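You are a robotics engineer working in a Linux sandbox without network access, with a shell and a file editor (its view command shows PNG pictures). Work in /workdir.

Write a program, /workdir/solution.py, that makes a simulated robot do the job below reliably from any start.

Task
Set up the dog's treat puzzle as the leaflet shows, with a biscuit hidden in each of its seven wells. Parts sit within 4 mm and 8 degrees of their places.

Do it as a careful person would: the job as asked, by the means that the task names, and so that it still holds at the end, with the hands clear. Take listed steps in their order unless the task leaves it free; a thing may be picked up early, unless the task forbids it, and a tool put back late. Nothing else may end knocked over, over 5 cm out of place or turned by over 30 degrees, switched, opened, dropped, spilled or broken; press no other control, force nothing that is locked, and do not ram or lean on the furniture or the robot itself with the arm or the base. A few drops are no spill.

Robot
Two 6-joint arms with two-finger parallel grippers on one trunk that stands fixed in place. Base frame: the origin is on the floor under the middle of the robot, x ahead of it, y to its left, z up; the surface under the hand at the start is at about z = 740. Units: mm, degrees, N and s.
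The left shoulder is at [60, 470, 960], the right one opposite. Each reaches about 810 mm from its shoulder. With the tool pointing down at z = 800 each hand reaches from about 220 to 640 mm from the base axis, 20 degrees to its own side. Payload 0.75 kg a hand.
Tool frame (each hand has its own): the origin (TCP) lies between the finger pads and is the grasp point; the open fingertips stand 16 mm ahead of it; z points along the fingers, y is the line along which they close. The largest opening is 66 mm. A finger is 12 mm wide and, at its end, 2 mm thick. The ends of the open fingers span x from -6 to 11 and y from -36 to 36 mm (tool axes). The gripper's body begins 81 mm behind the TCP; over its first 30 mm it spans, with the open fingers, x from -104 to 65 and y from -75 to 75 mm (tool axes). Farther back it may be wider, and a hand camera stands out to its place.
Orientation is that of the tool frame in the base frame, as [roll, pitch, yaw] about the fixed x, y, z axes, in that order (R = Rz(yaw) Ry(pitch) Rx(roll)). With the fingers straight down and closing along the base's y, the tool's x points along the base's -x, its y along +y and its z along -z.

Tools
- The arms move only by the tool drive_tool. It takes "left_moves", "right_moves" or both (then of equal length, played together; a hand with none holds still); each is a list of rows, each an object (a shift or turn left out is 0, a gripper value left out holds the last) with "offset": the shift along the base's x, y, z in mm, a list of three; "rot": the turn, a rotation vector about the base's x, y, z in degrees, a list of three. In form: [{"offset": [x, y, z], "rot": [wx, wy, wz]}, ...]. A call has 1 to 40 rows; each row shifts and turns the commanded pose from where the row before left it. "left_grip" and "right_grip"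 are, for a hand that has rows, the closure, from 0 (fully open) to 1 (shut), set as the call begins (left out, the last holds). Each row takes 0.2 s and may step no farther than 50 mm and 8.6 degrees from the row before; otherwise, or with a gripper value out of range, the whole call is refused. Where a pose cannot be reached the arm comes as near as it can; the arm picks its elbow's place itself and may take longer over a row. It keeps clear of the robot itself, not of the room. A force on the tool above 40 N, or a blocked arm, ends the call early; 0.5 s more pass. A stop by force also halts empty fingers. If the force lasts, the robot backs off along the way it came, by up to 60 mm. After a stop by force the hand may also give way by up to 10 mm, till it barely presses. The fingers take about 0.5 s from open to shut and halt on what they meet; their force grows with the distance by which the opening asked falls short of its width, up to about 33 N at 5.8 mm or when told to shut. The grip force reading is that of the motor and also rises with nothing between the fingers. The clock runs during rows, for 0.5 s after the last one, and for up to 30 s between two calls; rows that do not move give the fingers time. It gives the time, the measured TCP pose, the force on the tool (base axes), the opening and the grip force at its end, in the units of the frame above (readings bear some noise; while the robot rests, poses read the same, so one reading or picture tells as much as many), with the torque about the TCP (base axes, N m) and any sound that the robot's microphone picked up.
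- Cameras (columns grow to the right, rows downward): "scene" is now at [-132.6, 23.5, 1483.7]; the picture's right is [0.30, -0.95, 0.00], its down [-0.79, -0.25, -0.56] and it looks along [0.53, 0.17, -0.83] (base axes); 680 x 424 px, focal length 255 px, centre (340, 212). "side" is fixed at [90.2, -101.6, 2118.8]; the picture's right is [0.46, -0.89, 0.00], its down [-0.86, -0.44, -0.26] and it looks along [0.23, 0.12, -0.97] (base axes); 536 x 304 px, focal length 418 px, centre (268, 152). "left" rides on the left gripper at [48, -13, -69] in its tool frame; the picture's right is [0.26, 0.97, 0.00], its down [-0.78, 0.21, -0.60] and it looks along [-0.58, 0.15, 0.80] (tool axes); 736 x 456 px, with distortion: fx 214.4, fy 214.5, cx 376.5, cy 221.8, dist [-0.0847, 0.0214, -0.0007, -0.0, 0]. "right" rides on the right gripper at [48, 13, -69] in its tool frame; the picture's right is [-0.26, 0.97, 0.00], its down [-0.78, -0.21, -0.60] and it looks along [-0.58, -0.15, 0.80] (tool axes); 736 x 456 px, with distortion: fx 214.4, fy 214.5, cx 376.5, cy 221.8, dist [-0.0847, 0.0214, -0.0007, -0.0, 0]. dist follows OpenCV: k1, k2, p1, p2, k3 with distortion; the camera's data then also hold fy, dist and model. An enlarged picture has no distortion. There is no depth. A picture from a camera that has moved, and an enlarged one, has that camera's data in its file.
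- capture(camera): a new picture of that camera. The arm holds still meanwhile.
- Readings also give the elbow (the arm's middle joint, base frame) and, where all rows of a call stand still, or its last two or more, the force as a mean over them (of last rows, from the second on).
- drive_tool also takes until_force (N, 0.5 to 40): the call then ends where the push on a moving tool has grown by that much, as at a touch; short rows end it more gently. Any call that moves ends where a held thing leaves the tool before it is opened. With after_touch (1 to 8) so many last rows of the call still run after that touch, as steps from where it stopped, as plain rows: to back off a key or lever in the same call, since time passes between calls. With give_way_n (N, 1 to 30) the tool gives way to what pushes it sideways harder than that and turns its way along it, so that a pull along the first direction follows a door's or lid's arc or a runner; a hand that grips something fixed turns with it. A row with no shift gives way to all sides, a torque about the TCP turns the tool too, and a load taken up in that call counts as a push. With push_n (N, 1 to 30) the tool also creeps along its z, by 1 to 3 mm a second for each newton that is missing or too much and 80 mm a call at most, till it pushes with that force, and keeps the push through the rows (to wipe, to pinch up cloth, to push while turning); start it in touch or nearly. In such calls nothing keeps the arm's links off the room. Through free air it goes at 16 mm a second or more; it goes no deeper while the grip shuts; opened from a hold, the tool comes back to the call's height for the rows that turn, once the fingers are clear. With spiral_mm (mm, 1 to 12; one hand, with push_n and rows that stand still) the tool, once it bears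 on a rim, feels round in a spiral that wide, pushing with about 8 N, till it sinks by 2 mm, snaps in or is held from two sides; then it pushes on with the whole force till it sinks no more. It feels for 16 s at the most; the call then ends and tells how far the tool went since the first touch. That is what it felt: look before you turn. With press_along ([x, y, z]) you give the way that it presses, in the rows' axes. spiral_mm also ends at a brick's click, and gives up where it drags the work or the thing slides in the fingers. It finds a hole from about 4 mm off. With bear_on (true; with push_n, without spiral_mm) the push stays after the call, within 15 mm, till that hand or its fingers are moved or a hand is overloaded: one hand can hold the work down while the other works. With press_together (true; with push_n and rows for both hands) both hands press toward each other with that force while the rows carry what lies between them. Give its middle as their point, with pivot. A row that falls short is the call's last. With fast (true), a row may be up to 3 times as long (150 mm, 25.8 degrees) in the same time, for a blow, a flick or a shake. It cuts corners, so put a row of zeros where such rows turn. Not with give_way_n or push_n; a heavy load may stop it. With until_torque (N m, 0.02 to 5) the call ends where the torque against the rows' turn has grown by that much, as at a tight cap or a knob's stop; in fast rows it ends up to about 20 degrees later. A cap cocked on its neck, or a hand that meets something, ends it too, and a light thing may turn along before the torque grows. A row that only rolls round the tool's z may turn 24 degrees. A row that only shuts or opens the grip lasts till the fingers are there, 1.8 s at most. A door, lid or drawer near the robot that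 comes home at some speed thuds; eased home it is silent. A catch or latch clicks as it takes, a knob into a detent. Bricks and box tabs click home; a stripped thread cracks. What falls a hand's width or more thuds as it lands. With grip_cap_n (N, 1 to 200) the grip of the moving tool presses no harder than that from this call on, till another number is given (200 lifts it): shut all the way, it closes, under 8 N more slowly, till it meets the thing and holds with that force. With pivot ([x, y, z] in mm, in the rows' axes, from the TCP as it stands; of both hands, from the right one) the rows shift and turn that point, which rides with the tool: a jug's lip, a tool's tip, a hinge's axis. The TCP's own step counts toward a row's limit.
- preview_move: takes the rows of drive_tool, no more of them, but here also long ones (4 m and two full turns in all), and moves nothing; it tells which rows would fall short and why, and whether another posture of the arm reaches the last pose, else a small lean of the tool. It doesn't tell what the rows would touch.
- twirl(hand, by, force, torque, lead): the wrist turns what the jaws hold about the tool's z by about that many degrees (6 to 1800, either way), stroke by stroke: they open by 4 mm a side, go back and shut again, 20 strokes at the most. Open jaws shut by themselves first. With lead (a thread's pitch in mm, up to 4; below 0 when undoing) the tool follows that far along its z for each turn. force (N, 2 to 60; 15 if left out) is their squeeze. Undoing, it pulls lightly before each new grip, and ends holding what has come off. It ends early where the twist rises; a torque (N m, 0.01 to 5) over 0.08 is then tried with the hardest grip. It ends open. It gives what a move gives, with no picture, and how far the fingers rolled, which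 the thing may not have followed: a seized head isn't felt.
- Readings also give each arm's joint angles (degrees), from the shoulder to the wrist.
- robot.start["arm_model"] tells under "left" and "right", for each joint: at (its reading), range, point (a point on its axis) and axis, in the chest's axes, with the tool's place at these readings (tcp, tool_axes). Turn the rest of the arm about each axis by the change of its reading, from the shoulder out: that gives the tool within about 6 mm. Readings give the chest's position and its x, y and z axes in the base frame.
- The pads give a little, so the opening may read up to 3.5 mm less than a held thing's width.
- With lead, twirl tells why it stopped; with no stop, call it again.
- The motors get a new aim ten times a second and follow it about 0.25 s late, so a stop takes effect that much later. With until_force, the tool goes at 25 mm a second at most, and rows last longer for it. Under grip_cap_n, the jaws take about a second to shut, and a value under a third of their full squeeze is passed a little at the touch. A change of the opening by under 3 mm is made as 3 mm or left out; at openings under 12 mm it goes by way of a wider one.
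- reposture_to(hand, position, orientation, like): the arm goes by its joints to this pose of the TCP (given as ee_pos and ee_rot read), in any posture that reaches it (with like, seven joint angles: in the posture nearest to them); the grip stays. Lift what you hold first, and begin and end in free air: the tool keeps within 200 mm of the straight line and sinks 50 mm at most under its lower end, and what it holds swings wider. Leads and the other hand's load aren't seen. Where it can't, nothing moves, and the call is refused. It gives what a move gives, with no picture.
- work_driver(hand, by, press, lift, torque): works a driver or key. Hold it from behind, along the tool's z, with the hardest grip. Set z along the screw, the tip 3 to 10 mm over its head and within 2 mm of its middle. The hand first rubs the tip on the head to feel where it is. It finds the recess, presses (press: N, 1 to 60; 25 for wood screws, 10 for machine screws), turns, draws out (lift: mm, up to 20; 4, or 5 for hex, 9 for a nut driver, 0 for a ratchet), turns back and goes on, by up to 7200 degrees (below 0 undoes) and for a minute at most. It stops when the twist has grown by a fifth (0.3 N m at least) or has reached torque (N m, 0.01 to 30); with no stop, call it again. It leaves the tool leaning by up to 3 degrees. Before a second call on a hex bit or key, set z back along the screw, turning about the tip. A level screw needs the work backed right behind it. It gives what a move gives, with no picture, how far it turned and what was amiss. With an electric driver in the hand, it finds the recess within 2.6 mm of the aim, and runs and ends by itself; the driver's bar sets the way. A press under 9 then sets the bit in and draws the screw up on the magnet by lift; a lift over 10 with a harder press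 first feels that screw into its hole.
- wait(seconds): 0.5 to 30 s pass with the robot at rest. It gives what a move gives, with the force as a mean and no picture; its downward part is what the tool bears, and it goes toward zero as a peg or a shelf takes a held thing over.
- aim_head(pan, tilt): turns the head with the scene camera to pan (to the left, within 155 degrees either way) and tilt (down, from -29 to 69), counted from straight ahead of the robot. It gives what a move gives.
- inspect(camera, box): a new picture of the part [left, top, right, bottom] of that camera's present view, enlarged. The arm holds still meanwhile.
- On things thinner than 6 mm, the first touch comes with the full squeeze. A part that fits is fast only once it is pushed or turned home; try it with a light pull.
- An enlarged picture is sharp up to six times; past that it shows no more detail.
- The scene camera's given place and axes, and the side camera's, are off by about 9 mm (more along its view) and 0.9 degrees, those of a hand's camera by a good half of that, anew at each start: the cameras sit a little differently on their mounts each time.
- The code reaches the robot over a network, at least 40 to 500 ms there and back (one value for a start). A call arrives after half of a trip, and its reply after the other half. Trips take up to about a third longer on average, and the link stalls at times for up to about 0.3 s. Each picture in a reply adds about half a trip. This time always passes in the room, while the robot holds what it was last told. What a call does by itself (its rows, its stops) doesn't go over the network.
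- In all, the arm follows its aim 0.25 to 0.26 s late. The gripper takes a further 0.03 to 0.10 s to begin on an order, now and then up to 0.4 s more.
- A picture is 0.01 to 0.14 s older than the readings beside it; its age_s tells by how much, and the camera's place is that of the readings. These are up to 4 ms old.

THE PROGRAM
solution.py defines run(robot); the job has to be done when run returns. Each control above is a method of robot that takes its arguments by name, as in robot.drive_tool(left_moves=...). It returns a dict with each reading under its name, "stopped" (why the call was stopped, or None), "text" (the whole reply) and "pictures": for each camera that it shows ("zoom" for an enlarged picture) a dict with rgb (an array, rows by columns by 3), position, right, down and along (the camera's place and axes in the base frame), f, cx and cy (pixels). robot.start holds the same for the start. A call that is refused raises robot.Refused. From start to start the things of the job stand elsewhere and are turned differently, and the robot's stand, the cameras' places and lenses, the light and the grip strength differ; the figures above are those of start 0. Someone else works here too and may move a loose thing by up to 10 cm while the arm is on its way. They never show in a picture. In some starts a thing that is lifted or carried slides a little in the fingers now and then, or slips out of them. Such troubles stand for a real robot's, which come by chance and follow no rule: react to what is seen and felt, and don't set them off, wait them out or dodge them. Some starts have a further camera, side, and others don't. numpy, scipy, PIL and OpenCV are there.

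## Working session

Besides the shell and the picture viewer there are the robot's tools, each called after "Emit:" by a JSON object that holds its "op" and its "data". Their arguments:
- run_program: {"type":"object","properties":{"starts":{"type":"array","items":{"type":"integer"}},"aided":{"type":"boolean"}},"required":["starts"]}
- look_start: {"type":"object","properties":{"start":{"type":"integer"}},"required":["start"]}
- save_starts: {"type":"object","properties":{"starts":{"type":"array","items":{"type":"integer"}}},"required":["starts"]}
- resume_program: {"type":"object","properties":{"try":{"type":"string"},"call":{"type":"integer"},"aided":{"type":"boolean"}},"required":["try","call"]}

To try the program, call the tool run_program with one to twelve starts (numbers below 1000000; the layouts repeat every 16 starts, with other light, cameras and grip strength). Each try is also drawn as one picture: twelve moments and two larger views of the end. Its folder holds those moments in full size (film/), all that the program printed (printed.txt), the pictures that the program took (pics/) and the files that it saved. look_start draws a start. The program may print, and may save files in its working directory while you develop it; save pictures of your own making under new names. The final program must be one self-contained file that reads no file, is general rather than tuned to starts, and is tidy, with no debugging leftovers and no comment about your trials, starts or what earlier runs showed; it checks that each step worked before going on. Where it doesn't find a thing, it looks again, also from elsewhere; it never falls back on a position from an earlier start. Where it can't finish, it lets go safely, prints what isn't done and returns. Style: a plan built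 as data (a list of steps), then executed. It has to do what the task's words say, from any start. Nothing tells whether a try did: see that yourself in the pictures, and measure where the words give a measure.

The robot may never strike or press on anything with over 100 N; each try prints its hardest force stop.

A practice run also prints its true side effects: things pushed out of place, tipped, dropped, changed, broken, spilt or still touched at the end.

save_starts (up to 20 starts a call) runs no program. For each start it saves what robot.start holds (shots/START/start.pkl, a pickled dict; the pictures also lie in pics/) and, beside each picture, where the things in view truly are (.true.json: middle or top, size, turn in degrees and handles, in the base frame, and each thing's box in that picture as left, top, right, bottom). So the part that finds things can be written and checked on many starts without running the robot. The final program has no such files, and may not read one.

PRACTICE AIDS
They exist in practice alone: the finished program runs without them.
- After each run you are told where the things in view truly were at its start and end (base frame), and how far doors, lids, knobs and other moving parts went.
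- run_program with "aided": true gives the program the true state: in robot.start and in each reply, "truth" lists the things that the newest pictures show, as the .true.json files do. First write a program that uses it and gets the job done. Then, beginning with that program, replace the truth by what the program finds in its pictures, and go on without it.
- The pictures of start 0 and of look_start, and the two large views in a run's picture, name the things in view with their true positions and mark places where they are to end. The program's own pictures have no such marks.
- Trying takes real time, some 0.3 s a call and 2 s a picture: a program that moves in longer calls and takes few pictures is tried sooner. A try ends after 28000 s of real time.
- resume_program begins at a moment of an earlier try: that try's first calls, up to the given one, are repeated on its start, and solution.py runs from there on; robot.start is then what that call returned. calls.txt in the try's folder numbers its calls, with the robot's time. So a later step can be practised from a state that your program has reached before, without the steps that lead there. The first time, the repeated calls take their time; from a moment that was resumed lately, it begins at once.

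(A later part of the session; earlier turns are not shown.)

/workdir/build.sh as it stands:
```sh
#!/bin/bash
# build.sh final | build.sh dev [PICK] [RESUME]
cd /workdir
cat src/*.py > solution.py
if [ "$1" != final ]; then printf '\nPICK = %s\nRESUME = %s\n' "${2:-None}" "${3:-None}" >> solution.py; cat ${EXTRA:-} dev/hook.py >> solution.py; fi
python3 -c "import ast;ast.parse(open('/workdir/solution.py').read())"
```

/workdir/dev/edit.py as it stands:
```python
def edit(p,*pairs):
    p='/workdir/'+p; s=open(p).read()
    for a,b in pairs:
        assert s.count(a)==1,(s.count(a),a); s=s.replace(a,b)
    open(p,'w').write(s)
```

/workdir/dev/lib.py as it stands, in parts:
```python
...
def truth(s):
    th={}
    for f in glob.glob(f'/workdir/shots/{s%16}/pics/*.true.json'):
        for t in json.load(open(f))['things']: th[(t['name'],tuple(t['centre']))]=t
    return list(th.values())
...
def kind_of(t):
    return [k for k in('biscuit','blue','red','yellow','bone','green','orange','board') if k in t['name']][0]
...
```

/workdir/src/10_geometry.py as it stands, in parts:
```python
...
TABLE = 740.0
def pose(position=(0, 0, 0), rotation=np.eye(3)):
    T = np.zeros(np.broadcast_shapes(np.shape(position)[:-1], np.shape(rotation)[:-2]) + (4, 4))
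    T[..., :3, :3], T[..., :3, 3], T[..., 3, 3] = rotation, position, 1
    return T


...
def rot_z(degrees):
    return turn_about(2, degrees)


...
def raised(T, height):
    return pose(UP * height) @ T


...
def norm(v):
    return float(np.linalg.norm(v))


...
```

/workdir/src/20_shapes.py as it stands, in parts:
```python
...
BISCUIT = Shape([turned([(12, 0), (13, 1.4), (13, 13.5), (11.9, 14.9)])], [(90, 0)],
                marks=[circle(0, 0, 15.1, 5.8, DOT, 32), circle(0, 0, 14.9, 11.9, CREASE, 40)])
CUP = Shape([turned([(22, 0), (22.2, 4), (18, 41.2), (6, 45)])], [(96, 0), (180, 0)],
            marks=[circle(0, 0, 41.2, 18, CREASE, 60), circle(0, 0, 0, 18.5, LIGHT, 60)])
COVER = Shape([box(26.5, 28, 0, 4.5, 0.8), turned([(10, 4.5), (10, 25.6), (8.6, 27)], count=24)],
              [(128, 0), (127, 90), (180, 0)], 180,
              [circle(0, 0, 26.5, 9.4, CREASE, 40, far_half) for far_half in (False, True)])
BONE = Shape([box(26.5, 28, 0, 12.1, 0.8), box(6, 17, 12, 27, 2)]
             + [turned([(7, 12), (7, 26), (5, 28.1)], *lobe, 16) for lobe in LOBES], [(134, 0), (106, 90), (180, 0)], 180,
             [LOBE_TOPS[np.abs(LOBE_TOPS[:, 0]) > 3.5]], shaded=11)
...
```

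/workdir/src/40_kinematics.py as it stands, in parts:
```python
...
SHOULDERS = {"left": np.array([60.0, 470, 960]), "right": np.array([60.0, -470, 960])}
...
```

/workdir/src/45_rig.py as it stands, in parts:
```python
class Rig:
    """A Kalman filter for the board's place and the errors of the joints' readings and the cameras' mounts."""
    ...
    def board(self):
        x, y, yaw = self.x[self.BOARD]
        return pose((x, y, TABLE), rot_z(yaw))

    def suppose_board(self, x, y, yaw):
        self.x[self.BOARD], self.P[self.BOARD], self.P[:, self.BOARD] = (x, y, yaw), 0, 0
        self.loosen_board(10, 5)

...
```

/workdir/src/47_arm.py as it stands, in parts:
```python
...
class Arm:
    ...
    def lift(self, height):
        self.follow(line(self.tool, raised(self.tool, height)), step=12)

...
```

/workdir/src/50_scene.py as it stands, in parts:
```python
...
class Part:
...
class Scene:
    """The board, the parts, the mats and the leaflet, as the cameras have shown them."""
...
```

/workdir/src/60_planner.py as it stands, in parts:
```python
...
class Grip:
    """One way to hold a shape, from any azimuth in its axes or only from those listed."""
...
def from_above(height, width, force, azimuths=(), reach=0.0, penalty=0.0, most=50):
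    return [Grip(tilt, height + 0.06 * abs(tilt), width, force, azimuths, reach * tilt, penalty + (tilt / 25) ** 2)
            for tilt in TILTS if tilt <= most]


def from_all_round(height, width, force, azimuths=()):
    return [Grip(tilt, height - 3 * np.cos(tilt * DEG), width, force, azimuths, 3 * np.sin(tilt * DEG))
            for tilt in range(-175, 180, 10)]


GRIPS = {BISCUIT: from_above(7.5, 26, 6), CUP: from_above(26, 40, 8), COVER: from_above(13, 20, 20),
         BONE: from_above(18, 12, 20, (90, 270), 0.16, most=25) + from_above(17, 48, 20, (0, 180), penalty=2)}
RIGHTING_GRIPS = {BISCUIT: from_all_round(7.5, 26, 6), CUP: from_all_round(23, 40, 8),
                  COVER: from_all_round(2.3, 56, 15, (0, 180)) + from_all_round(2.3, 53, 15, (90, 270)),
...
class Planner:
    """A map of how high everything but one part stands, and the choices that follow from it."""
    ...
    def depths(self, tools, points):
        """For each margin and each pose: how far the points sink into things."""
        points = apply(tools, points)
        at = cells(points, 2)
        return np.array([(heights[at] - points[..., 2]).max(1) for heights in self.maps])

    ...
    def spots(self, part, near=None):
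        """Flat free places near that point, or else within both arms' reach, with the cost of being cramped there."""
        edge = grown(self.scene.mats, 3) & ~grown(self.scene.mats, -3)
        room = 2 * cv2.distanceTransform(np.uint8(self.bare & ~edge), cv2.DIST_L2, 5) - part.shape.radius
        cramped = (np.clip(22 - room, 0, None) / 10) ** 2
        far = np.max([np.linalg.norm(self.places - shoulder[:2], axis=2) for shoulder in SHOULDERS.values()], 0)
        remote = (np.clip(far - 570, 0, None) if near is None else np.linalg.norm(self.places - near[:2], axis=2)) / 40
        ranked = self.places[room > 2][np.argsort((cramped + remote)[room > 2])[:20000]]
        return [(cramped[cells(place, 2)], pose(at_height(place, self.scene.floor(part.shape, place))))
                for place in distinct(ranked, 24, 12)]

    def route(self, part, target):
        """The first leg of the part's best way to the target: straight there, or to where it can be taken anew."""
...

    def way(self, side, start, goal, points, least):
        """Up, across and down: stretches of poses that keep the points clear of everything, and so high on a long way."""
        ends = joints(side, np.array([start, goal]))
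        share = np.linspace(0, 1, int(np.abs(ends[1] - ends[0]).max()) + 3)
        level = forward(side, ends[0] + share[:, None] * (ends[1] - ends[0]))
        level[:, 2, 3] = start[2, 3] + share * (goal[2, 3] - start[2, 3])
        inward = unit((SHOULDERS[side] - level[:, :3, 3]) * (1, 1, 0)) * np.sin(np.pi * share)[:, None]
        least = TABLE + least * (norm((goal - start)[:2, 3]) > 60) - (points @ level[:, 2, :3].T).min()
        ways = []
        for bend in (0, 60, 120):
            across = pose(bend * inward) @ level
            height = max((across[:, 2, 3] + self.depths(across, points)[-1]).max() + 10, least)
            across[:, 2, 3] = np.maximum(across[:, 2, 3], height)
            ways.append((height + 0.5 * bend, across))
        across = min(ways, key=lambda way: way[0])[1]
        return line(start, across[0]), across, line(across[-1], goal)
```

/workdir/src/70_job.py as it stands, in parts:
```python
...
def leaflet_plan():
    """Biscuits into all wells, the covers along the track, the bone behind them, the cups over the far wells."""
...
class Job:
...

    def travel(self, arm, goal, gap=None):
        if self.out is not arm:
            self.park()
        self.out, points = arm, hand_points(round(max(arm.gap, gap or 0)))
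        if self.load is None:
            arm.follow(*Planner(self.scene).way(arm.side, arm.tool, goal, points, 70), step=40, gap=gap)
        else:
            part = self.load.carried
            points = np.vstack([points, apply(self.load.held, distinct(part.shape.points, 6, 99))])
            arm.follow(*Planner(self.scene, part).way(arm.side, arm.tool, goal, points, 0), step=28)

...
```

Emit:
{"op": "resume_program", "data": {"try": "025_start122", "call": 326, "aided": true}}

```text
start 122: the program ran to its end; ended at 859 s after 26 calls; force stops 0; side effects: puzzle cup2 is still touched; picture: runs/028_start122/film.png
truly, at the start (base frame, mm): dog puzzle board middle [453.0, -7.0, 759.0], turned -91.0 degrees; round dog biscuit middle [386.0, -531.0, 747.0], turned 127.0 degrees; round dog biscuit middle [311.0, -120.0, 747.0], turned -135.0 degrees; round dog biscuit middle [704.0, -335.0, 747.0], turned 165.0 degrees; round dog biscuit middle [499.0, -241.0, 754.0], turned -175.0 degrees; round dog biscuit middle [404.0, -278.0, 754.0], turned 88.0 degrees; round dog biscuit middle [580.0, -196.0, 752.0], turned -145.0 degrees; round dog biscuit middle [542.0, -261.0, 754.0], turned 66.0 degrees; blue sliding cover middle [664.0, 307.0, 753.0], turned -42.0 degrees; red sliding cover middle [483.0, 201.0, 760.0], turned -10.0 degrees; yellow sliding cover middle [297.0, 324.0, 759.0], turned -21.0 degrees; bone stop block middle [484.0, 308.0, 761.0], turned -136.0 degrees; green hiding cup middle [388.0, 406.0, 762.0], turned -169.0 degrees; orange hiding cup middle [557.0, 177.0, 769.0], turned 139.0 degrees; orange hiding cup middle [281.0, -342.0, 762.0], turned -153.0 degrees; green hiding cup middle [511.0, -547.0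, 762.0], turned 137.0 degrees
truly, at the end (base frame, mm): dog puzzle board middle [453.0, -6.0, 759.0], turned -91.0 degrees; round dog biscuit middle [408.0, -31.0, 757.0], turned 146.0 degrees; round dog biscuit middle [500.0, 90.0, 757.0], turned -108.0 degrees; round dog biscuit middle [497.0, -40.0, 757.0], turned -142.0 degrees; round dog biscuit middle [411.0, 76.0, 757.0], turned -88.0 degrees; round dog biscuit middle [410.0, 21.0, 757.0], turned 66.0 degrees; round dog biscuit middle [497.0, -104.0, 757.0], turned -51.0 degrees; round dog biscuit middle [499.0, 24.0, 757.0], turned 62.0 degrees; blue sliding cover middle [412.0, 77.0, 781.0], turned -91.0 degrees; red sliding cover middle [409.0, 24.0, 781.0], turned -91.0 degrees; yellow sliding cover middle [410.0, -29.0, 781.0], turned -91.0 degrees; bone stop block middle [407.0, -87.0, 782.0], turned 89.0 degrees; green hiding cup middle [500.0, 89.0, 790.0], turned 157.0 degrees; orange hiding cup middle [500.0, 25.0, 790.0], turned 103.0 degrees; orange hiding cup middle [275.0, -344.0, 827.0], turned -147.0 degrees; green hiding cup middle [511.0, -547.0, 762.0], turned 137.0 degrees
[278.1, -334.8, 780.9] [179.9, 14.6, 133.2] 38.7 6.7
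845.4 [274.4, -338.6, 782.1] 38.7 6.9 None [([276.0, -347.0, 764.0], 1)]
846.5 [273.7, -339.3, 789.7] 39.0 0.3 None [([274.0, -345.0, 765.0], 7)]
847.5 [273.6, -339.7, 798.1] 37.4 6.7 None [([275.0, -347.0, 771.0], 0)]
848.6 [274.0, -339.6, 805.5] 37.4 6.4 None [([275.0, -347.0, 778.0], 0)]
849.6 [274.0, -339.3, 813.2] 37.4 7.0 None [([275.0, -346.0, 786.0], 0)]
850.6 [273.9, -339.5, 821.5] 37.4 6.3 None [([274.0, -346.0, 794.0], 0)]
851.7 [274.2, -339.0, 829.6] 37.4 6.9 None [([274.0, -346.0, 802.0], 0)]
852.7 [274.1, -339.4, 837.2] 37.4 6.6 None [([274.0, -346.0, 810.0], 0)]
853.8 [274.7, -339.0, 845.4] 37.4 6.4 None [([275.0, -345.0, 818.0], 0)]
854.8 [274.9, -338.5, 853.3] 37.4 6.6 None [([275.0, -345.0, 826.0], 0)]
37.4 [([275.0, -344.0, 826.0], 0)]
37.4 [([275.0, -344.0, 826.0], 0)]
37.4 [([275.0, -344.0, 827.0], 0)]
```

```bash
cd /workdir
./build.sh final && cat dev/plantest.py dev/state.py dev/edit.py && sed -n 60,175p src/20_shapes.py
```

```text
from lib import *
log,ctl,st=pickle.load(open(f'runs/006_start14/log.pkl','rb'))
for s in map(int,sys.argv[1:]):
    rig=Rig(st); sc=Scene(rig); B=true_board(s); rig.suppose_board(B[0,3],B[1,3],yaw_of(B)); sc.front=250
    for y in (250,-280): sc.mats|=footprint(slab(310,570,y-90,y+90,0),2)
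    sc.parts=[Part(kind_of(t),tpose(t)) for t in truth(s) if 'mat' not in t['name'] and kind_of(t)!='board']; out=[]; t0=time.time()
    for step in leaflet_plan():
        if step.action=='slide': p.pose=rig.board@step.seat; continue
        k=step.kind; T=rig.board@raised(step.seat,11*(k=='biscuit'))
        for n in range(4):
            c=[(Planner(sc,p).route(p,T),p) for p in sc.loose if p.kind==k]; leg,p=min(c,key=lambda c:c[0].cost)
            if leg.cost>4: out.append(f"{k[:3]}{p.pose[:2,3].round()}:{leg.side[0]}t{leg.grip.tilt}{'e' if leg.grip.width==48 else ''} {leg.cost:.1f}"+('' if leg.final else f'>{leg.target[:2,3].round()}'))
            p.pose=leg.target
            if leg.final: p.seat=step.seat; p.pose=rig.board@p.seat; break
    print(s,round(time.time()-t0),' | '.join(out))
from lib import *
def make_state(st):
    rig=Rig.__new__(Rig); rig.__dict__.update(st['rig']); sc=Scene(rig); sc.__dict__.update(st['scene']); sc.parts=[Part(*p) for p in st['parts']]
    if sc.mats.ndim==1: sh=grid(*AREA,2).shape[:2]; sc.mats=np.unpackbits(sc.mats)[:sh[0]*sh[1]].reshape(sh)>0
    return rig,sc
def load_state(path): return make_state(pickle.load(open(path,'rb')))
def edit(p,*pairs):
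    p='/workdir/'+p; s=open(p).read()
    for a,b in pairs:
        assert s.count(a)==1,(s.count(a),a); s=s.replace(a,b)
    open(p,'w').write(s)
        for well in self.RING_WELLS:
            rows += [circle(*well, self.RING, 28.0, LIGHT, 48),
                     circle(*well, self.RING, 24.8, LIGHT, 24, hole=True),
                     circle(*well, self.RING - 2.8, 23.0, LIGHT, 36, hole=True)]
        self.rows, self.eye, self.in_sight = np.vstack(rows), np.zeros(3), None
        self.solids = [box(*self.HALF, 0, self.LIP)]

    @classmethod
    def height(cls, x, y):
        off = np.abs(y - cls.TRACK_Y)
        z = np.where((np.abs(x) < cls.HALF[0]) & (np.abs(y) < cls.HALF[1]), cls.DECK, 0.0)
        frame = (np.abs(x) < cls.OUTER[0]) & (off < cls.OUTER[1])
        z = np.where(frame & ((np.abs(x) > cls.INNER[0]) | (off > cls.INNER[1])), cls.WALL, z)
        z = np.where(frame & (x < cls.LIP_END) & (off > cls.LIP_GAP), cls.LIP, z)
        to_track = np.hypot(x + 27 - 54 * np.clip(np.round((x + 27) / 54), -1, 1), off)
        to_ring = np.hypot(x - 32 - 64 * np.clip(np.round((x - 32) / 64), -2, 1), y - cls.RING_Y)
        to_well = np.minimum(to_track, to_ring)
        z = np.where(to_well < 16.4, np.where(to_well < 14.4, cls.WELL_FLOOR, cls.DECK - 16.4 + to_well), z)
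        return np.where((to_ring > 23) & (to_ring < 28), cls.RING - 1.55 * np.clip(24.8 - to_ring, 0, None), z)

    @classmethod
    def shows(cls, points, eye):
        """Which of the points the board itself does not hide from the eye."""
        reach = np.r_[np.arange(1.5, 30, 1.5), np.arange(30, 110, 3.0)]
        ray = points[:, None] + unit(eye - points)[:, None] * reach[:, None]
        return (cls.height(ray[..., 0], ray[..., 1]) < ray[..., 2] + 0.3).all(1)

    def edges(self, eye):
        if self.in_sight is None or norm(eye - self.eye) > 0.03 * norm(eye):
            self.eye, self.in_sight = eye, self.rows[self.shows(self.rows[:, :3], eye)]
        return self.in_sight

    @staticmethod
    def cues(view):
        return [-view.tint.sum(2) / 1.4, view.light]


def outline(solids, eye, spacing):
    """Edge points on the outline of some convex solids, as the eye sees them."""
    to_middle = solids[0].mean(0) - eye
    ahead = unit(to_middle)
    right = unit(np.cross(ahead, np.eye(3)[np.abs(ahead).argmin()]))
    axes = np.array([right, np.cross(ahead, right), ahead]).T

    def flat(points):
        local = (points - eye) @ axes
        return local[:, :2] / np.maximum(local[:, 2:], 1) * norm(to_middle)

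    rims = [solid[cv2.convexHull(np.float32(flat(solid)), clockwise=True, returnPoints=False)[:, 0]]
            for solid in solids]
    rows = []
    for rim in rims:
        sides = np.roll(rim, -1, 0) - rim
        ends = np.cumsum(np.linalg.norm(sides, axis=1))
        at = np.arange(0.5 * spacing, ends[-1], spacing)
        j = np.searchsorted(ends, at)
        places = rim[j] + sides[j] - unit(sides[j]) * (ends[j] - at)[:, None]
        free = np.ones(len(at), bool)
        for other in (flat(r) for r in rims if r is not rim):
            along, to = unit(np.roll(other, -1, 0) - other), flat(places)[:, None] - other
            free &= (along[:, 0] * to[..., 1] - along[:, 1] * to[..., 0]).max(1) > 0.4
        rows.append(np.c_[places, unit(sides[j]), np.full(len(at), COLOUR)][free])
    return np.vstack(rows)


def slab(x_low, x_high, y_low, y_high, z):
    return np.array([[x, y, z] for x in (x_low, x_high) for y in (y_low, y_high)], float)


class Fingers:
    """Both fingers at an opening, in the tool's axes."""

    END = np.array([3.6, 0.0, 15.0])    # midway between their ends

    def __init__(self, gap):
        root = np.r_[slab(-21.2, 21.5, 5.2, 5.2, -43), slab(-14.0, 20.6, 25.0, 25.0, -43)]
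        tip = np.r_[slab(-1.5, 7.5, 0, 0, 15), slab(-1.5, 8.7, 0.3, 0.3, 15), root]
        ring = circle(20.5, -56.0, 0, 11.5, count=16)[:, [0, 2, 1]]
        knuckle = np.r_[root, ring + (0, 6, 0), ring + (0, 28, 0)]
        carriage = np.r_[root, slab(-24, 20, 7, 30, -63), slab(-14, 20, 8, 40, -86)]
        self.solids = [(solid + (0, gap / 2, 0)) * (1, side, 1) for solid in (tip, knuckle, carriage) for side in (-1, 1)]

    def edges(self, eye):
        rows = outline(self.solids[:2], eye, 1.0)
        return rows[rows[:, 2] > -29]

    @staticmethod
    def cues(view):
        return [-view.grey / 150]


class Shape:
    """A loose part as a few convex solids, standing on z = 0."""

    def __init__(self, solids, rests, period=0, marks=(), shaded=0.0):
        self.solids, self.points = solids, np.vstack(solids)
        self.rests = rests      # how it comes to rest when it tumbles: its lean, and the azimuth that it fell towards
        self.period = period    # it looks the same after a turn by so many degrees; 0 if it is round
        self.marks = np.vstack([np.zeros((0, 7)), *marks])     # edges on its top and its underside
        self.clear = [solid[solid[:, 2] >= shaded] for solid in solids]     # from afar, what is lower is lost in shade
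        self.radius, self.height = np.hypot(*self.points[:, :2].T).max(), self.points[:, 2].max()
        self.half_width, self.middle = self.points[:, 0].max(), self.clear[0][:, 2].mean()
        self.tipping = np.arctan2(self.half_width, self.middle) / DEG

    def edges(self, eye):
        places, along, cue = self.marks[:, :3], self.marks[:, 3:6], self.marks[:, 6]
        to_eye, near = unit(eye - places), norm(eye) < 300
        facing = (np.cross(along, UP) * to_eye).sum(1) > 0.1
        shown = (to_eye[:, 2] * np.where(places[:, 2] > 0, 1, -1) > 0.15) & ((cue == DOT) | near & (facing | (cue == LIGHT)))
        return np.vstack([outline(self.solids if near else self.clear, eye, self.radius / 20 + 0.5), self.marks[shown]])


LOBES = list(itertools.product((-5.0, 5.0), (-17.0, 17.0)))
LOBE_TOPS = np.vstack([circle(*lobe, 28.1, 5, CREASE, 12, far_half) for lobe in LOBES for far_half in (False, True)])
BISCUIT = Shape([turned([(12, 0), (13, 1.4), (13, 13.5), (11.9, 14.9)])], [(90, 0)],
                marks=[circle(0, 0, 15.1, 5.8, DOT, 32), circle(0, 0, 14.9, 11.9, CREASE, 40)])
```

```bash
cd /workdir && python3 - <<'EOF'
import json,glob,numpy as np
far=[]
for n in range(16):
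    T={}
    for f in glob.glob(f'shots/{n}/**/*.true.json',recursive=True):
        d=json.load(open(f)); d=d if isinstance(d,list) else d.get('things',d)
        for t in d:
            if 'centre' in t and 'board' not in t['name'] and 'leaflet' not in t['name']: T[tuple(t['centre'])]=t['name']
    r=sorted(((round(min(np.hypot(c[0]-60,c[1]-s) for s in (470,-470))),k.split()[0]+k.split()[-1][:3]) for c,k in T.items()),reverse=True)
    print(n,len(T),r[:3],'nearest edge x',sorted(c[0] for c in T)[:3])
EOF
cat runs/025_start121/printed.txt | cut -c1-200; cat runs/025_start127/printed.txt | cut -c1-200
```

```text
0 15 [(652, 'greencup'), (633, 'orangecup'), (554, 'redcov')] nearest edge x [280.0, 296.0, 297.0]
1 15 [(686, 'greencup'), (613, 'redcov'), (573, 'greencup')] nearest edge x [282.0, 289.0, 293.0]
2 15 [(690, 'greencup'), (655, 'orangecup'), (582, 'roundbis')] nearest edge x [282.0, 290.0, 304.0]
3 15 [(687, 'roundbis'), (681, 'greencup'), (653, 'boneblo')] nearest edge x [269.0, 309.0, 337.0]
4 15 [(717, 'bluecov'), (654, 'redcov'), (616, 'roundbis')] nearest edge x [385.0, 408.0, 421.0]
5 15 [(665, 'greencup'), (641, 'bluecov'), (611, 'roundbis')] nearest edge x [342.0, 351.0, 360.0]
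6 15 [(622, 'greencup'), (546, 'roundbis'), (528, 'boneblo')] nearest edge x [275.0, 318.0, 319.0]
7 15 [(688, 'greencup'), (680, 'orangecup'), (652, 'greencup')] nearest edge x [283.0, 289.0, 296.0]
8 15 [(671, 'greencup'), (666, 'orangecup'), (625, 'roundbis')] nearest edge x [285.0, 304.0, 306.0]
9 15 [(673, 'greencup'), (652, 'roundbis'), (619, 'roundbis')] nearest edge x [276.0, 284.0, 311.0]
10 15 [(658, 'roundbis'), (626, 'bluecov'), (588, 'roundbis')] nearest edge x [281.0, 297.0, 311.0]
11 15 [(655, 'roundbis'), (653, 'orangecup'), (571, 'greencup')] nearest edge x [270.0, 289.0, 293.0]
12 15 [(706, 'roundbis'), (667, 'boneblo'), (614, 'orangecup')] nearest edge x [309.0, 342.0, 358.0]
13 15 [(583, 'orangecup'), (554, 'greencup'), (528, 'greencup')] nearest edge x [274.0, 302.0, 310.0]
14 15 [(686, 'greencup'), (644, 'orangecup'), (585, 'roundbis')] nearest edge x [272.0, 286.0, 309.0]
15 15 [(636, 'greencup'), (616, 'roundbis'), (596, 'roundbis')] nearest edge x [277.0, 301.0, 310.0]
Setback: the biscuit is not where it was
Setback: the biscuit is not where it was
Setback: the biscuit is not where it was
Setback: the biscuit is not where it was
Setback: the biscuit is not where it was
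Setback: the biscuit is not where it was
Setback: stopped in row 6 (right hand): the held thing left the tool; the commanded pose is now the measured one
Setback: stopped in row 6 (right hand): the held thing left the tool; the commanded pose is now the measured one
Stopped: no loose orange cup was found. Not done: put the orange cup to (32.0, 46.0) on the board; put the green cup to (96.0, 46.0) on the board
```

```bash
cd /workdir && sed -n 175,212p src/20_shapes.py && cat dev/lib.py | head -30 && cat > dev/reach.py <<'EOF'
from lib import *
log,ctl,st=pickle.load(open(f'runs/006_start14/log.pkl','rb'))
rig=Rig(st); sc=Scene(rig); rig.suppose_board(453,-7,-91); sc.front=250
steps={s.kind:s for s in reversed(leaflet_plan()) if s.action=='put'}
for kind,yaws in (('biscuit',[0]),('blue',[0]),('green',[0]),('bone',range(0,180,15))):
    out=[]
    for yaw in yaws:
        lo,hi,best=600,800,None
        while hi-lo>2:
            r=(lo+hi)/2; p=Part(kind,pose(SHOULDERS['left']*(1,1,0)+rot_z(-20)@(r,0,TABLE),rot_z(yaw-20))); sc.parts=[p]
            leg=Planner(sc,p).route(p,rig.board@raised(steps[kind].seat,11*(kind=='biscuit')))
            if leg.safe: lo,best=r,leg
            else: hi=r
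        out.append(f"{yaw}:{lo:.0f}(t{best.grip.tilt} w{best.grip.width} c{best.cost:.0f})")
    print(kind,*out)
EOF
cd dev && cd .. && time python3 dev/reach.py
```

```text
                marks=[circle(0, 0, 15.1, 5.8, DOT, 32), circle(0, 0, 14.9, 11.9, CREASE, 40)])
CUP = Shape([turned([(22, 0), (22.2, 4), (18, 41.2), (6, 45)])], [(96, 0), (180, 0)],
            marks=[circle(0, 0, 41.2, 18, CREASE, 60), circle(0, 0, 0, 18.5, LIGHT, 60)])
COVER = Shape([box(26.5, 28, 0, 4.5, 0.8), turned([(10, 4.5), (10, 25.6), (8.6, 27)], count=24)],
              [(128, 0), (127, 90), (180, 0)], 180,
              [circle(0, 0, 26.5, 9.4, CREASE, 40, far_half) for far_half in (False, True)])
BONE = Shape([box(26.5, 28, 0, 12.1, 0.8), box(6, 17, 12, 27, 2)]
             + [turned([(7, 12), (7, 26), (5, 28.1)], *lobe, 16) for lobe in LOBES], [(134, 0), (106, 90), (180, 0)], 180,
             [LOBE_TOPS[np.abs(LOBE_TOPS[:, 0]) > 3.5]], shaded=11)

# Tints are log ratios of red to green and of green to blue, against the board's grey.
TINTS = {"wood": (0.21, 0.31), "mat": (-0.3, 0.07), "grey": (0.03, 0.03), "biscuit": (0.37, 0.54), "dot": (0.62, 0.24),
         "orange": (0.66, 0.9), "deep orange": (0.72, 1.3), "yellow": (0.15, 0.85), "deep yellow": (0.25, 1.3),
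         "red": (1.0, 0.15), "green": (-0.52, 0.7), "blue": (-0.25, -0.38)}


@dataclass
class Kind:
    title: str
    shape: Shape
    tints: tuple        # the names of those that it shows
    pure: tuple         # the tint that its outline is measured against
    pale: float = 0.0   # how much its brightness counts as well

    def cues(self, view):
        colour = self.pale * np.log(view.grey + 12) - np.hypot(*(view.tint - np.float32(self.pure)).transpose(2, 0, 1))
        return [colour, view.light, view.light, view.tint[..., 0] - view.tint[..., 1]]


KINDS = {"biscuit": Kind("biscuit", BISCUIT, ("biscuit", "dot"), (0.6, 0.9)),
         "blue": Kind("blue cover", COVER, ("blue",), (-0.5, -0.9)),
         "red": Kind("red cover", COVER, ("red", "dot"), (1.6, 0.15)),
         "yellow": Kind("yellow cover", COVER, ("yellow", "deep yellow"), (0.2, 2.1)),
         "bone": Kind("bone block", BONE, ("grey",), (0.08, 0.08), 0.4),
         "green": Kind("green cup", CUP, ("green",), (-0.9, 1.0)),
         "orange": Kind("orange cup", CUP, ("orange", "deep orange"), (0.9, 1.4))}


import glob,pickle,json,sys,os,time
for _f in sorted(glob.glob('/workdir/src/*.py')): exec(compile(open(_f).read(),_f,'exec'))
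np.set_printoptions(precision=2,suppress=True,linewidth=170)
def loadpic(path):
    c=json.load(open(path+'.json')); c['rgb']=cv2.imread(path+'.png')[...,::-1].copy(); return c
def overlay(tr,T,im=None,col=(0,0,255)):
    im=tr.view.rgb[...,::-1].copy() if im is None else im
    for u in tr.edges(T)[1]: cv2.circle(im,tuple(np.round(u).astype(int)),1,col,-1)
    return im
def montage(ims,cols=2,size=(736,456),out='pics/m1.png'):
    ims=[cv2.resize(i,size,interpolation=cv2.INTER_AREA) for i in ims]; ims+=[ims[0]*0]*(-len(ims)%cols)
    cv2.imwrite('/workdir/'+out,np.vstack([np.hstack(ims[k:k+cols]) for k in range(0,len(ims),cols)]))
def truth(s):
    th={}
    for f in glob.glob(f'/workdir/shots/{s%16}/pics/*.true.json'):
        for t in json.load(open(f))['things']: th[(t['name'],tuple(t['centre']))]=t
    return list(th.values())
def true_board(s):
    t=[t for t in truth(s) if 'board' in t['name']][0]; return pose(t['centre'][:2]+[740],rot_z(t['yaw']))
def load_rig(s,st):
    rig=Rig(st); rig.x,rig.P,rig.mounts,rig.tints=pickle.load(open('/workdir/dev/rigs.pkl','rb'))[s]; return rig
def kind_of(t):
    return [k for k in('biscuit','blue','red','yellow','bone','green','orange','board') if k in t['name']][0]
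def tpose(t,W=np.eye(4)): return W@pose(t['centre'][:2]+[t['foot_top_z'][0]],rot_z(t['yaw'] or 0))
def crop_fit(sc,v,p,size=300,m=1.9,gamma=.8,extra=()):
    T=inv(sc.rig.camera(v))@p.pose; c=v.pixels(T,UP*p.shape.height/2); w=m*p.shape.radius*v.lens['f']/T[2,3]; k=size/2/w
    im=cv2.warpAffine(v.rgb[...,::-1].copy(),np.array([[k,0,size/2-k*c[0]],[0,k,size/2-k*c[1]]]),(size,size),flags=cv2.INTER_CUBIC); im=(255*(im/255.)**gamma).astype(np.uint8)
    for u in sc.tracker(v,p.kind,p.pose,[]).edges(T)[1]: cv2.circle(im,tuple(np.round((u-c)*k+size/2).astype(int)),1,(0,0,255),-1)
    cv2.putText(im,f'{p.kind} {p.score:.2f} t{lean_of(p.pose):.0f}',(4,16),0,.5,(255,0,0),2); return im
biscuit 0:741(t50 w26 c13)
blue 0:744(t50 w20 c11)
green 0:748(t50 w40 c11)
bone 0:745(t50 w48 c13) 15:738(t50 w48 c12) 30:717(t50 w48 c12) 45:686(t50 w48 c13) 60:666(t25 w12 c10) 75:675(t25 w12 c10) 90:678(t25 w12 c9) 105:675(t25 w12 c10) 120:666(t25 w12 c10) 135:686(t50 w48 c13) 150:717(t50 w48 c12) 165:738(t50 w48 c12)
real	0m35.804s
user	0m33.787s
sys	0m1.573s
```

```bash
cd /workdir && cat > /tmp/e.py <<'EOF'
import sys; sys.path.insert(0,'/workdir/dev')
from edit import edit
edit('src/60_planner.py',
('''def from_all_round(height''','''def from_afar(height, width, force, azimuths=(), short=3.0):
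    """For the very end of the arms' reach: flat, high on the part and short of its axis."""
    return [Grip(tilt, height, width, force, azimuths, -short, 7 + (tilt / 25) ** 2) for tilt in (40, 50, 55, 60)]


def from_all_round(height'''),
('''GRIPS = {BISCUIT: from_above(7.5, 26, 6), CUP: from_above(26, 40, 8), COVER: from_above(13, 20, 20),
         BONE: from_above(18, 12, 20, (90, 270), 0.16, most=25) + from_above(17, 48, 20, (0, 180), penalty=2)}
''','''GRIPS = {BISCUIT: from_above(7.5, 26, 6) + from_afar(11, 26, 6),
         CUP: from_above(26, 40, 8) + from_afar(34, 38, 8),
         COVER: from_above(13, 20, 20) + from_afar(22, 20, 20),
         BONE: from_above(18, 12, 20, (90, 270), 0.16, most=25) + from_above(17, 48, 20, (0, 180), penalty=2)
         + from_afar(22, 24, 20, (90, 270), 16) + from_afar(22, 49, 20, (0, 20, 160, 180, 200, 340), 0)}
'''),
('''with the cost of being cramped there."""''','''with the cost of being cramped or near the edge."""'''),
('''        cramped = (np.clip(22 - room, 0, None) / 10) ** 2
''','''        cramped = (np.clip(22 - room, 0, None) / 10) ** 2 + np.clip(self.scene.front + 100 - self.places[..., 0], 0, None) / 50
'''),
('''    def way(self, side, start, goal, points, least):
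        """Up, across and down: stretches of poses that keep the points clear of everything, and so high on a long way."""
''','''    def way(self, side, start, goal, points, least=0, ramp=0.0):
        """Up, across and down: stretches of poses that keep the points clear of everything.

        A long way is at least so high. With a ramp the way stays low, and rises at that slope only where it must."""
'''),
('''            height = max((across[:, 2, 3] + self.depths(across, points)[-1]).max() + 10, least)
            across[:, 2, 3] = np.maximum(across[:, 2, 3], height)
            ways.append((height + 0.5 * bend, across))
''','''            heights = np.maximum(across[:, 2, 3] + self.depths(across, points)[-1] + 10, least)
            apart = np.linalg.norm(across[:, None, :2, 3] - across[:, :2, 3], axis=2)
            across[:, 2, 3] = np.maximum(across[:, 2, 3], (heights - ramp * np.clip(apart - 20, 0, None)).max(1))
            ways.append((heights.max() + 0.5 * bend, across))
'''))
edit('src/70_job.py',
('''goal, points, 70), step=40''','''goal, points, least=70), step=40'''),
('''goal, points, 0), step=28''','''goal, points, ramp=0.6), step=28'''),
('''    def travel(self, arm, goal, gap=None):
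''','''    def travel(self, arm, goal, gap=None):
        """An empty hand goes high. A load is carried low, so that it never has far to fall."""
'''))
EOF
python3 /tmp/e.py && python3 dev/reach.py; grep -n "aim_head" runs/025_start121/calls.txt | head -30 | tr '\n' ';'; ls runs/025_start121/pics | grep png | sed -n 1,140p | tr '\n' ' '
```

```text
biscuit 0:744(t50 w26 c21)
blue 0:752(t55 w20 c20)
green 0:756(t55 w38 c19)
bone 0:745(t50 w48 c13) 15:747(t60 w49 c28) 30:748(t55 w49 c20) 45:731(t60 w49 c26) 60:734(t55 w24 c19) 75:761(t60 w24 c22) 90:761(t50 w24 c18) 105:761(t60 w24 c22) 120:734(t55 w24 c19) 135:731(t60 w49 c26) 150:748(t55 w49 c26) 165:747(t60 w49 c28)
3:3 6.4 s aim_head;6:6 9.8 s aim_head;65:65 226.4 s aim_head;68:68 229.7 s aim_head;80:80 278.1 s aim_head;83:83 281.3 s aim_head;95:95 329.6 s aim_head;98:98 332.9 s aim_head;110:110 380.4 s aim_head;113:113 383.8 s aim_head;201:201 666.2 s aim_head;204:204 669.5 s aim_head;225:225 762.9 s aim_head;228:228 766.1 s aim_head;456:456 1384.8 s aim_head;000_left.png 000_right.png 000_scene.png 000_side.png 005_scene.png 006_zoom.png 008_scene.png 009_zoom.png 010_zoom.png 011_zoom.png 015_left.png 018_left.png 021_left.png 024_left.png 029_right.png 032_right.png 035_right.png 038_right.png 043_left.png 046_left.png 051_left.png 054_left.png 058_left.png 062_right.png 065_right.png 071_right.png 080_left.png 089_scene.png 090_zoom.png 092_scene.png 093_zoom.png 094_zoom.png 095_zoom.png 098_left.png 106_scene.png 107_zoom.png 109_scene.png 110_zoom.png 111_zoom.png 112_zoom.png 115_left.png 123_scene.png 124_zoom.png 126_scene.png 127_zoom.png 128_zoom.png 129_zoom.png 132_left.png 140_scene.png 141_zoom.png 143_scene.png 144_zoom.png 145_zoom.png 146_zoom.png 150_left.png 152_left.png 160_left.png 162_left.png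 168_left.png 172_left.png 175_right.png 177_right.png 184_right.png 187_right.png 190_right.png 193_right.png 195_right.png 200_right.png 203_right.png 207_right.png 209_right.png 211_right.png 216_right.png 220_right.png 223_right.png 225_right.png 228_right.png 230_right.png 232_right.png 240_scene.png 241_zoom.png 243_scene.png 244_zoom.png 245_zoom.png 246_zoom.png 248_left.png 256_left.png 258_left.png 266_scene.png 267_zoom.png 269_scene.png 270_zoom.png 271_zoom.png 272_zoom.png 274_right.png 277_right.png 279_right.png 285_right.png 288_right.png 291_right.png 293_right.png 295_right.png 302_right.png 304_right.png 306_right.png 309_right.png 312_left.png 314_left.png 319_left.png 323_left.png 326_left.png 328_left.png 332_left.png 334_left.png 336_left.png 338_left.png 343_left.png 345_left.png 349_left.png 351_left.png 353_left.png 356_left.png 360_right.png 364_right.png 366_right.png 368_right.png 370_right.png 374_right.png 376_right.png 380_right.png 385_right.png 388_right.png 390_right.png 394_right.png 396_right.png 398_right.png 403_left.png 405_left.png 411_left.png 418_right.png 
```

```bash
cd /workdir && grep -c from_afar src/60_planner.py && python3 - <<'EOF'
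import cv2,numpy as np
d='runs/025_start121/pics/'
ims=[]
for n in ['080_left','098_left','132_left','256_left','094_zoom','095_zoom']:
    im=cv2.resize(cv2.imread(d+n+'.png'),(484,300),interpolation=cv2.INTER_AREA); cv2.putText(im,n,(4,14),0,.5,(0,255,255),1); ims.append(im)
cv2.imwrite('pics/m1.png',np.vstack([np.hstack(ims[:3]),np.hstack(ims[3:])]))
EOF
for n in 080 098 115 132 150 248 256 258; do head -c 150 runs/025_start121/pics/${n}_left.json; echo; done; python3 - <<'EOF'
import sys; sys.path.insert(0,'/workdir/dev')
from lib import *
print([(kind_of(t),t['centre']) for t in truth(121) if 'mat' not in t['name']])
EOF
```

```text
5
{"position": [283.3, 29.0, 883.8], "right": [0.6947, 0.7179, -0.0446], "down": [0.5921, -0.5354, 0.6023], "along": [0.4085, -0.4449, -0.797], "f": 214
{"position": [319.4, 43.6, 881.8], "right": [0.9961, -0.0768, -0.0434], "down": [-0.0323, -0.7746, 0.6317], "along": [-0.0821, -0.6278, -0.774], "f": 
{"position": [308.5, -45.6, 886.5], "right": [-0.9678, 0.2493, 0.0335], "down": [0.2256, 0.8014, 0.5538], "along": [0.1112, 0.5436, -0.8319], "f": 214
{"position": [274.4, -14.1, 886.1], "right": [-0.2739, 0.9614, -0.0235], "down": [0.8, 0.2414, 0.5493], "along": [0.5338, 0.1316, -0.8354], "f": 214.4
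{"position": [361.2, 28.7, 876.9], "right": [0.5846, -0.8112, -0.0191], "down": [-0.5654, -0.4243, 0.7073], "along": [-0.5819, -0.4026, -0.7067], "f":
{"position": [364.0, 13.2, 875.6], "right": [0.7013, 0.7015, -0.1264], "down": [0.5125, -0.3731, 0.7734], "along": [0.4954, -0.6072, -0.6212], "f": 21
{"position": [342.9, -24.9, 876.5], "right": [0.0892, 0.9908, -0.1019], "down": [0.6687, 0.0162, 0.7434], "along": [0.7382, -0.1344, -0.661], "f": 214
{"position": [344.6, -24.8, 879.1], "right": [0.0858, 0.9904, -0.1089], "down": [0.6673, 0.0239, 0.7443], "along": [0.7397, -0.1366, -0.6589], "f": 21
[('board', [450.0, -10.0, 759.0]), ('biscuit', [311.0, -122.0, 747.0]), ('biscuit', [491.0, -265.0, 754.0]), ('biscuit', [612.0, -189.0, 747.0]), ('biscuit', [284.0, -252.0, 747.0]), ('biscuit', [404.0, -291.0, 754.0]), ('biscuit', [431.0, -342.0, 754.0]), ('biscuit', [576.0, -71.0, 747.0]), ('blue', [421.0, 189.0, 760.0]), ('red', [457.0, 390.0, 753.0]), ('yellow', [315.0, -56.0, 753.0]), ('bone', [337.0, 425.0, 754.0]), ('green', [528.0, 320.0, 769.0]), ('orange', [276.0, 252.0, 768.0]), ('orange', [572.0, -460.0, 762.0]), ('green', [707.0, -286.0, 762.0])]
```

View /workdir/pics/m1.png

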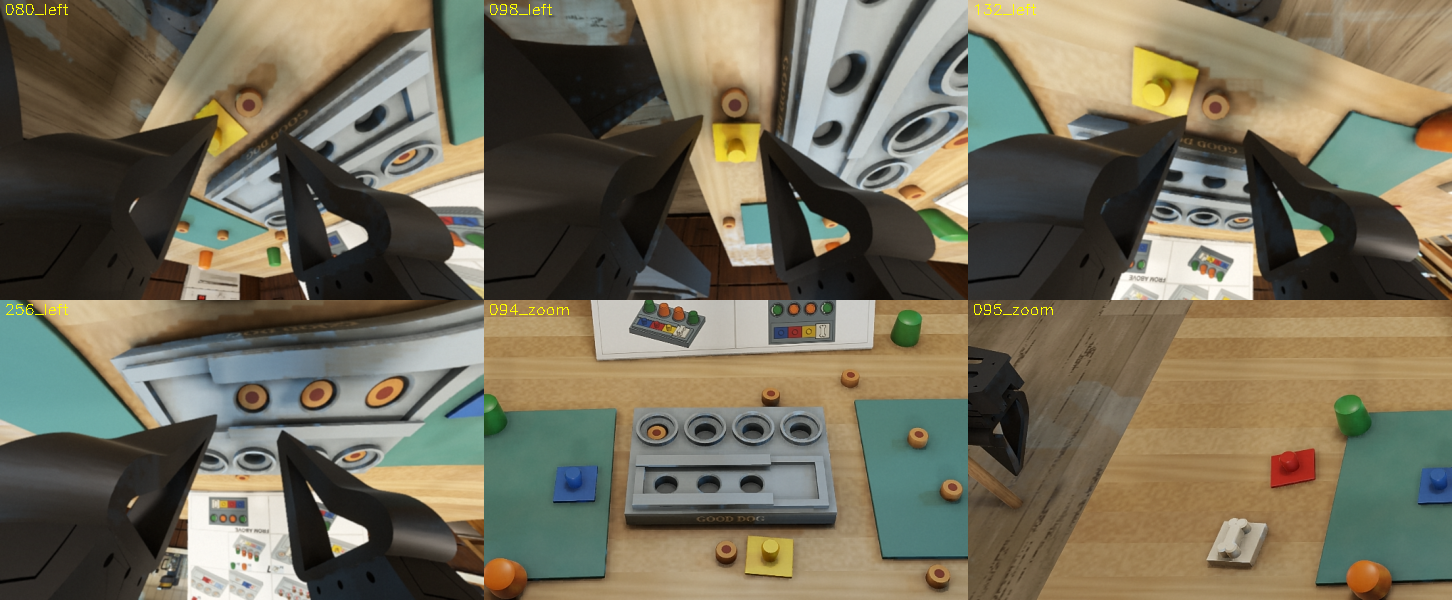

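```bash
cd /workdir && sed -n 1,75p src/30_vision.py && cat src/45_rig.py
```

```text
# ---------------------------------------------------------------- fitting shapes to pictures


def project(lens, points):
    """Pixels of points given in the camera's axes."""
    depth = np.maximum(points[..., 2], 1e-3)
    x, y = points[..., 0] / depth, points[..., 1] / depth
    if lens.get("dist") is not None:
        k1, k2, p1, p2, k3 = lens["dist"]
        r2 = np.minimum(x * x + y * y, 9.0)
        gain = 1 + r2 * (k1 + r2 * (k2 + r2 * k3))
        x, y = (x * gain + 2 * p1 * x * y + p2 * (r2 + 2 * x * x),
                y * gain + 2 * p2 * x * y + p1 * (r2 + 2 * y * y))
    pixels = np.stack([lens["f"] * x + lens["cx"], lens.get("fy", lens["f"]) * y + lens["cy"]], -1)
    return np.clip(pixels - 0.5, -1e4, 1e4)


def sample(image, pixels):
    pixels = pixels.astype(np.float32)
    return cv2.remap(image, pixels[..., 0], pixels[..., 1], cv2.INTER_LINEAR,
                     borderMode=cv2.BORDER_REPLICATE)


class View:
    """A picture with its lens, the pose given for its camera and what is known to block it."""

    def __init__(self, name, picture, cast=(0, 0)):
        self.name, self.lens = name, picture
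        self.rgb = picture["rgb"]
        self.size = np.array(self.rgb.shape[1::-1])
        axes = np.array([picture["right"], picture["down"], picture["along"]]).T
        self.given = pose(picture["position"], Rotation.from_matrix(axes).as_matrix())
        r, g, b = np.log(np.float32(self.rgb) + 12).transpose(2, 0, 1)
        self.grey = cv2.GaussianBlur(np.float32(self.rgb).mean(2), (0, 0), 0.8)
        self.light = (self.grey + 12) / (cv2.GaussianBlur(self.grey, (0, 0), 7) + 12)
        self.tint = cv2.GaussianBlur(np.dstack([r - g, g - b]), (0, 0), 0.9) - np.float32(cast)
        self.blocked = np.zeros(self.light.shape, bool)

    @cached_property
    def labels(self):
        return np.argmin([np.square(self.tint - np.float32(tint)).sum(2) for tint in TINTS.values()], 0)

    def coloured(self, names):
        return np.isin(self.labels, [list(TINTS).index(name) for name in names])

    def pixels(self, T, points):
        """Pixels of a thing's points; T is its pose in the camera's axes."""
        return project(self.lens, apply(T, points))

    def inside(self, pixels, margin=3):
        return ((pixels > margin) & (pixels < self.size - 1 - margin)).all(-1)

    def silhouette(self, T, solids, grow=0):
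        mask = np.zeros(self.light.shape, np.uint8)
        for solid in solids:
            points = apply(T, solid)
            points = points[points[:, 2] > 4]
            if len(points) < 3:
                continue
            corners = points[cv2.convexHull(np.float32(points[:, :2] / points[:, 2:]), returnPoints=False)[:, 0]]
            steps = np.linspace(0, 1, 6, endpoint=False)[:, None]
            rim = corners[:, None] + steps * (np.roll(corners, -1, 0) - corners)[:, None]
            polygon = np.round(project(self.lens, rim.reshape(-1, 3))).astype(np.int32)
            cv2.fillPoly(mask, [polygon], 1)
        return grown(mask, grow)


def grown(mask, pixels):
    """The mask grown by so many pixels, or shrunk if they are below 0."""
    size = 2 * abs(int(round(pixels))) + 1
    change = cv2.dilate if pixels > 0 else cv2.erode
    return change(mask.astype(np.uint8), cv2.getStructuringElement(cv2.MORPH_ELLIPSE, (size, size))) > 0


@dataclass
class Rig:
    """A Kalman filter for the board's place and the errors of the joints' readings and the cameras' mounts."""

    BOARD = np.s_[0:3]
    MOUNT = {"scene": np.s_[3:9], "left": np.s_[9:15], "right": np.s_[15:21]}
    JOINTS = {"left": np.s_[21:27], "right": np.s_[27:33]}

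    def __init__(self, start):
        self.x = np.zeros(33)
        hand_mount, hand_joints = [0.5, 0.5, 0.5, 3, 3, 9], [0.9, 0.9, 1.3, 2, 2, 2]
        self.P = np.diag(np.r_[500, 500, 90, 0.9, 0.9, 0.9, 7, 7, 18, hand_mount, hand_mount, hand_joints, hand_joints] ** 2)
        self.mounts = {side: inv(read_pose(start, side)) @ View(side, start["pictures"][side]).given for side in SHOULDERS}

    @property
    def board(self):
        x, y, yaw = self.x[self.BOARD]
        return pose((x, y, TABLE), rot_z(yaw))

    def suppose_board(self, x, y, yaw):
        self.x[self.BOARD], self.P[self.BOARD], self.P[:, self.BOARD] = (x, y, yaw), 0, 0
        self.loosen_board(10, 5)

    def loosen_board(self, shift, turn):
        self.P[self.BOARD, self.BOARD] += np.diag([shift, shift, turn]) ** 2

    def error(self, name):
        return motion(self.x[self.MOUNT[name]] * np.repeat([DEG, 1], 3))

    def mount(self, side):
        return self.mounts[side] @ self.error(side)

    def tool(self, side, read):
        return forward(side, joints(side, read) + self.x[self.JOINTS[side]])

    def camera(self, view):
        if view.name not in SHOULDERS:
            return view.given @ self.error(view.name)
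        return self.tool(view.name, view.given @ inv(self.mounts[view.name])) @ self.mount(view.name)

    def slope(self, seen):
        """What the function gives now, a pose, and how that moves with the state."""
        x, T = self.x, seen()
        columns = []
        for step in np.eye(len(x)) * 0.01:
            self.x = x + step
            columns.append(motion_of(inv(T) @ seen()) / 0.01)
        self.x = x
        return T, np.array(columns).T

    def expect(self, seen):
        T, H = self.slope(seen)
        return T, H @ self.P @ H.T

    def learn(self, seen, measured, noise):
        x = self.x
        for _ in range(3):
            T, H = self.slope(seen)
            gain = self.P @ H.T @ np.linalg.inv(H @ self.P @ H.T + noise)
            self.x = x + gain @ (motion_of(inv(T) @ measured) + H @ (self.x - x))
        self.P = self.P - gain @ H @ self.P
        self.P = (self.P + self.P.T) / 2
```

Emit:
{"op": "save_starts", "data": {"starts": [121]}}

```text
shots/121: start.pkl, pics/000_scene.true.json, pics/000_right.true.json, pics/000_left.true.json, pics/000_side.true.json
```

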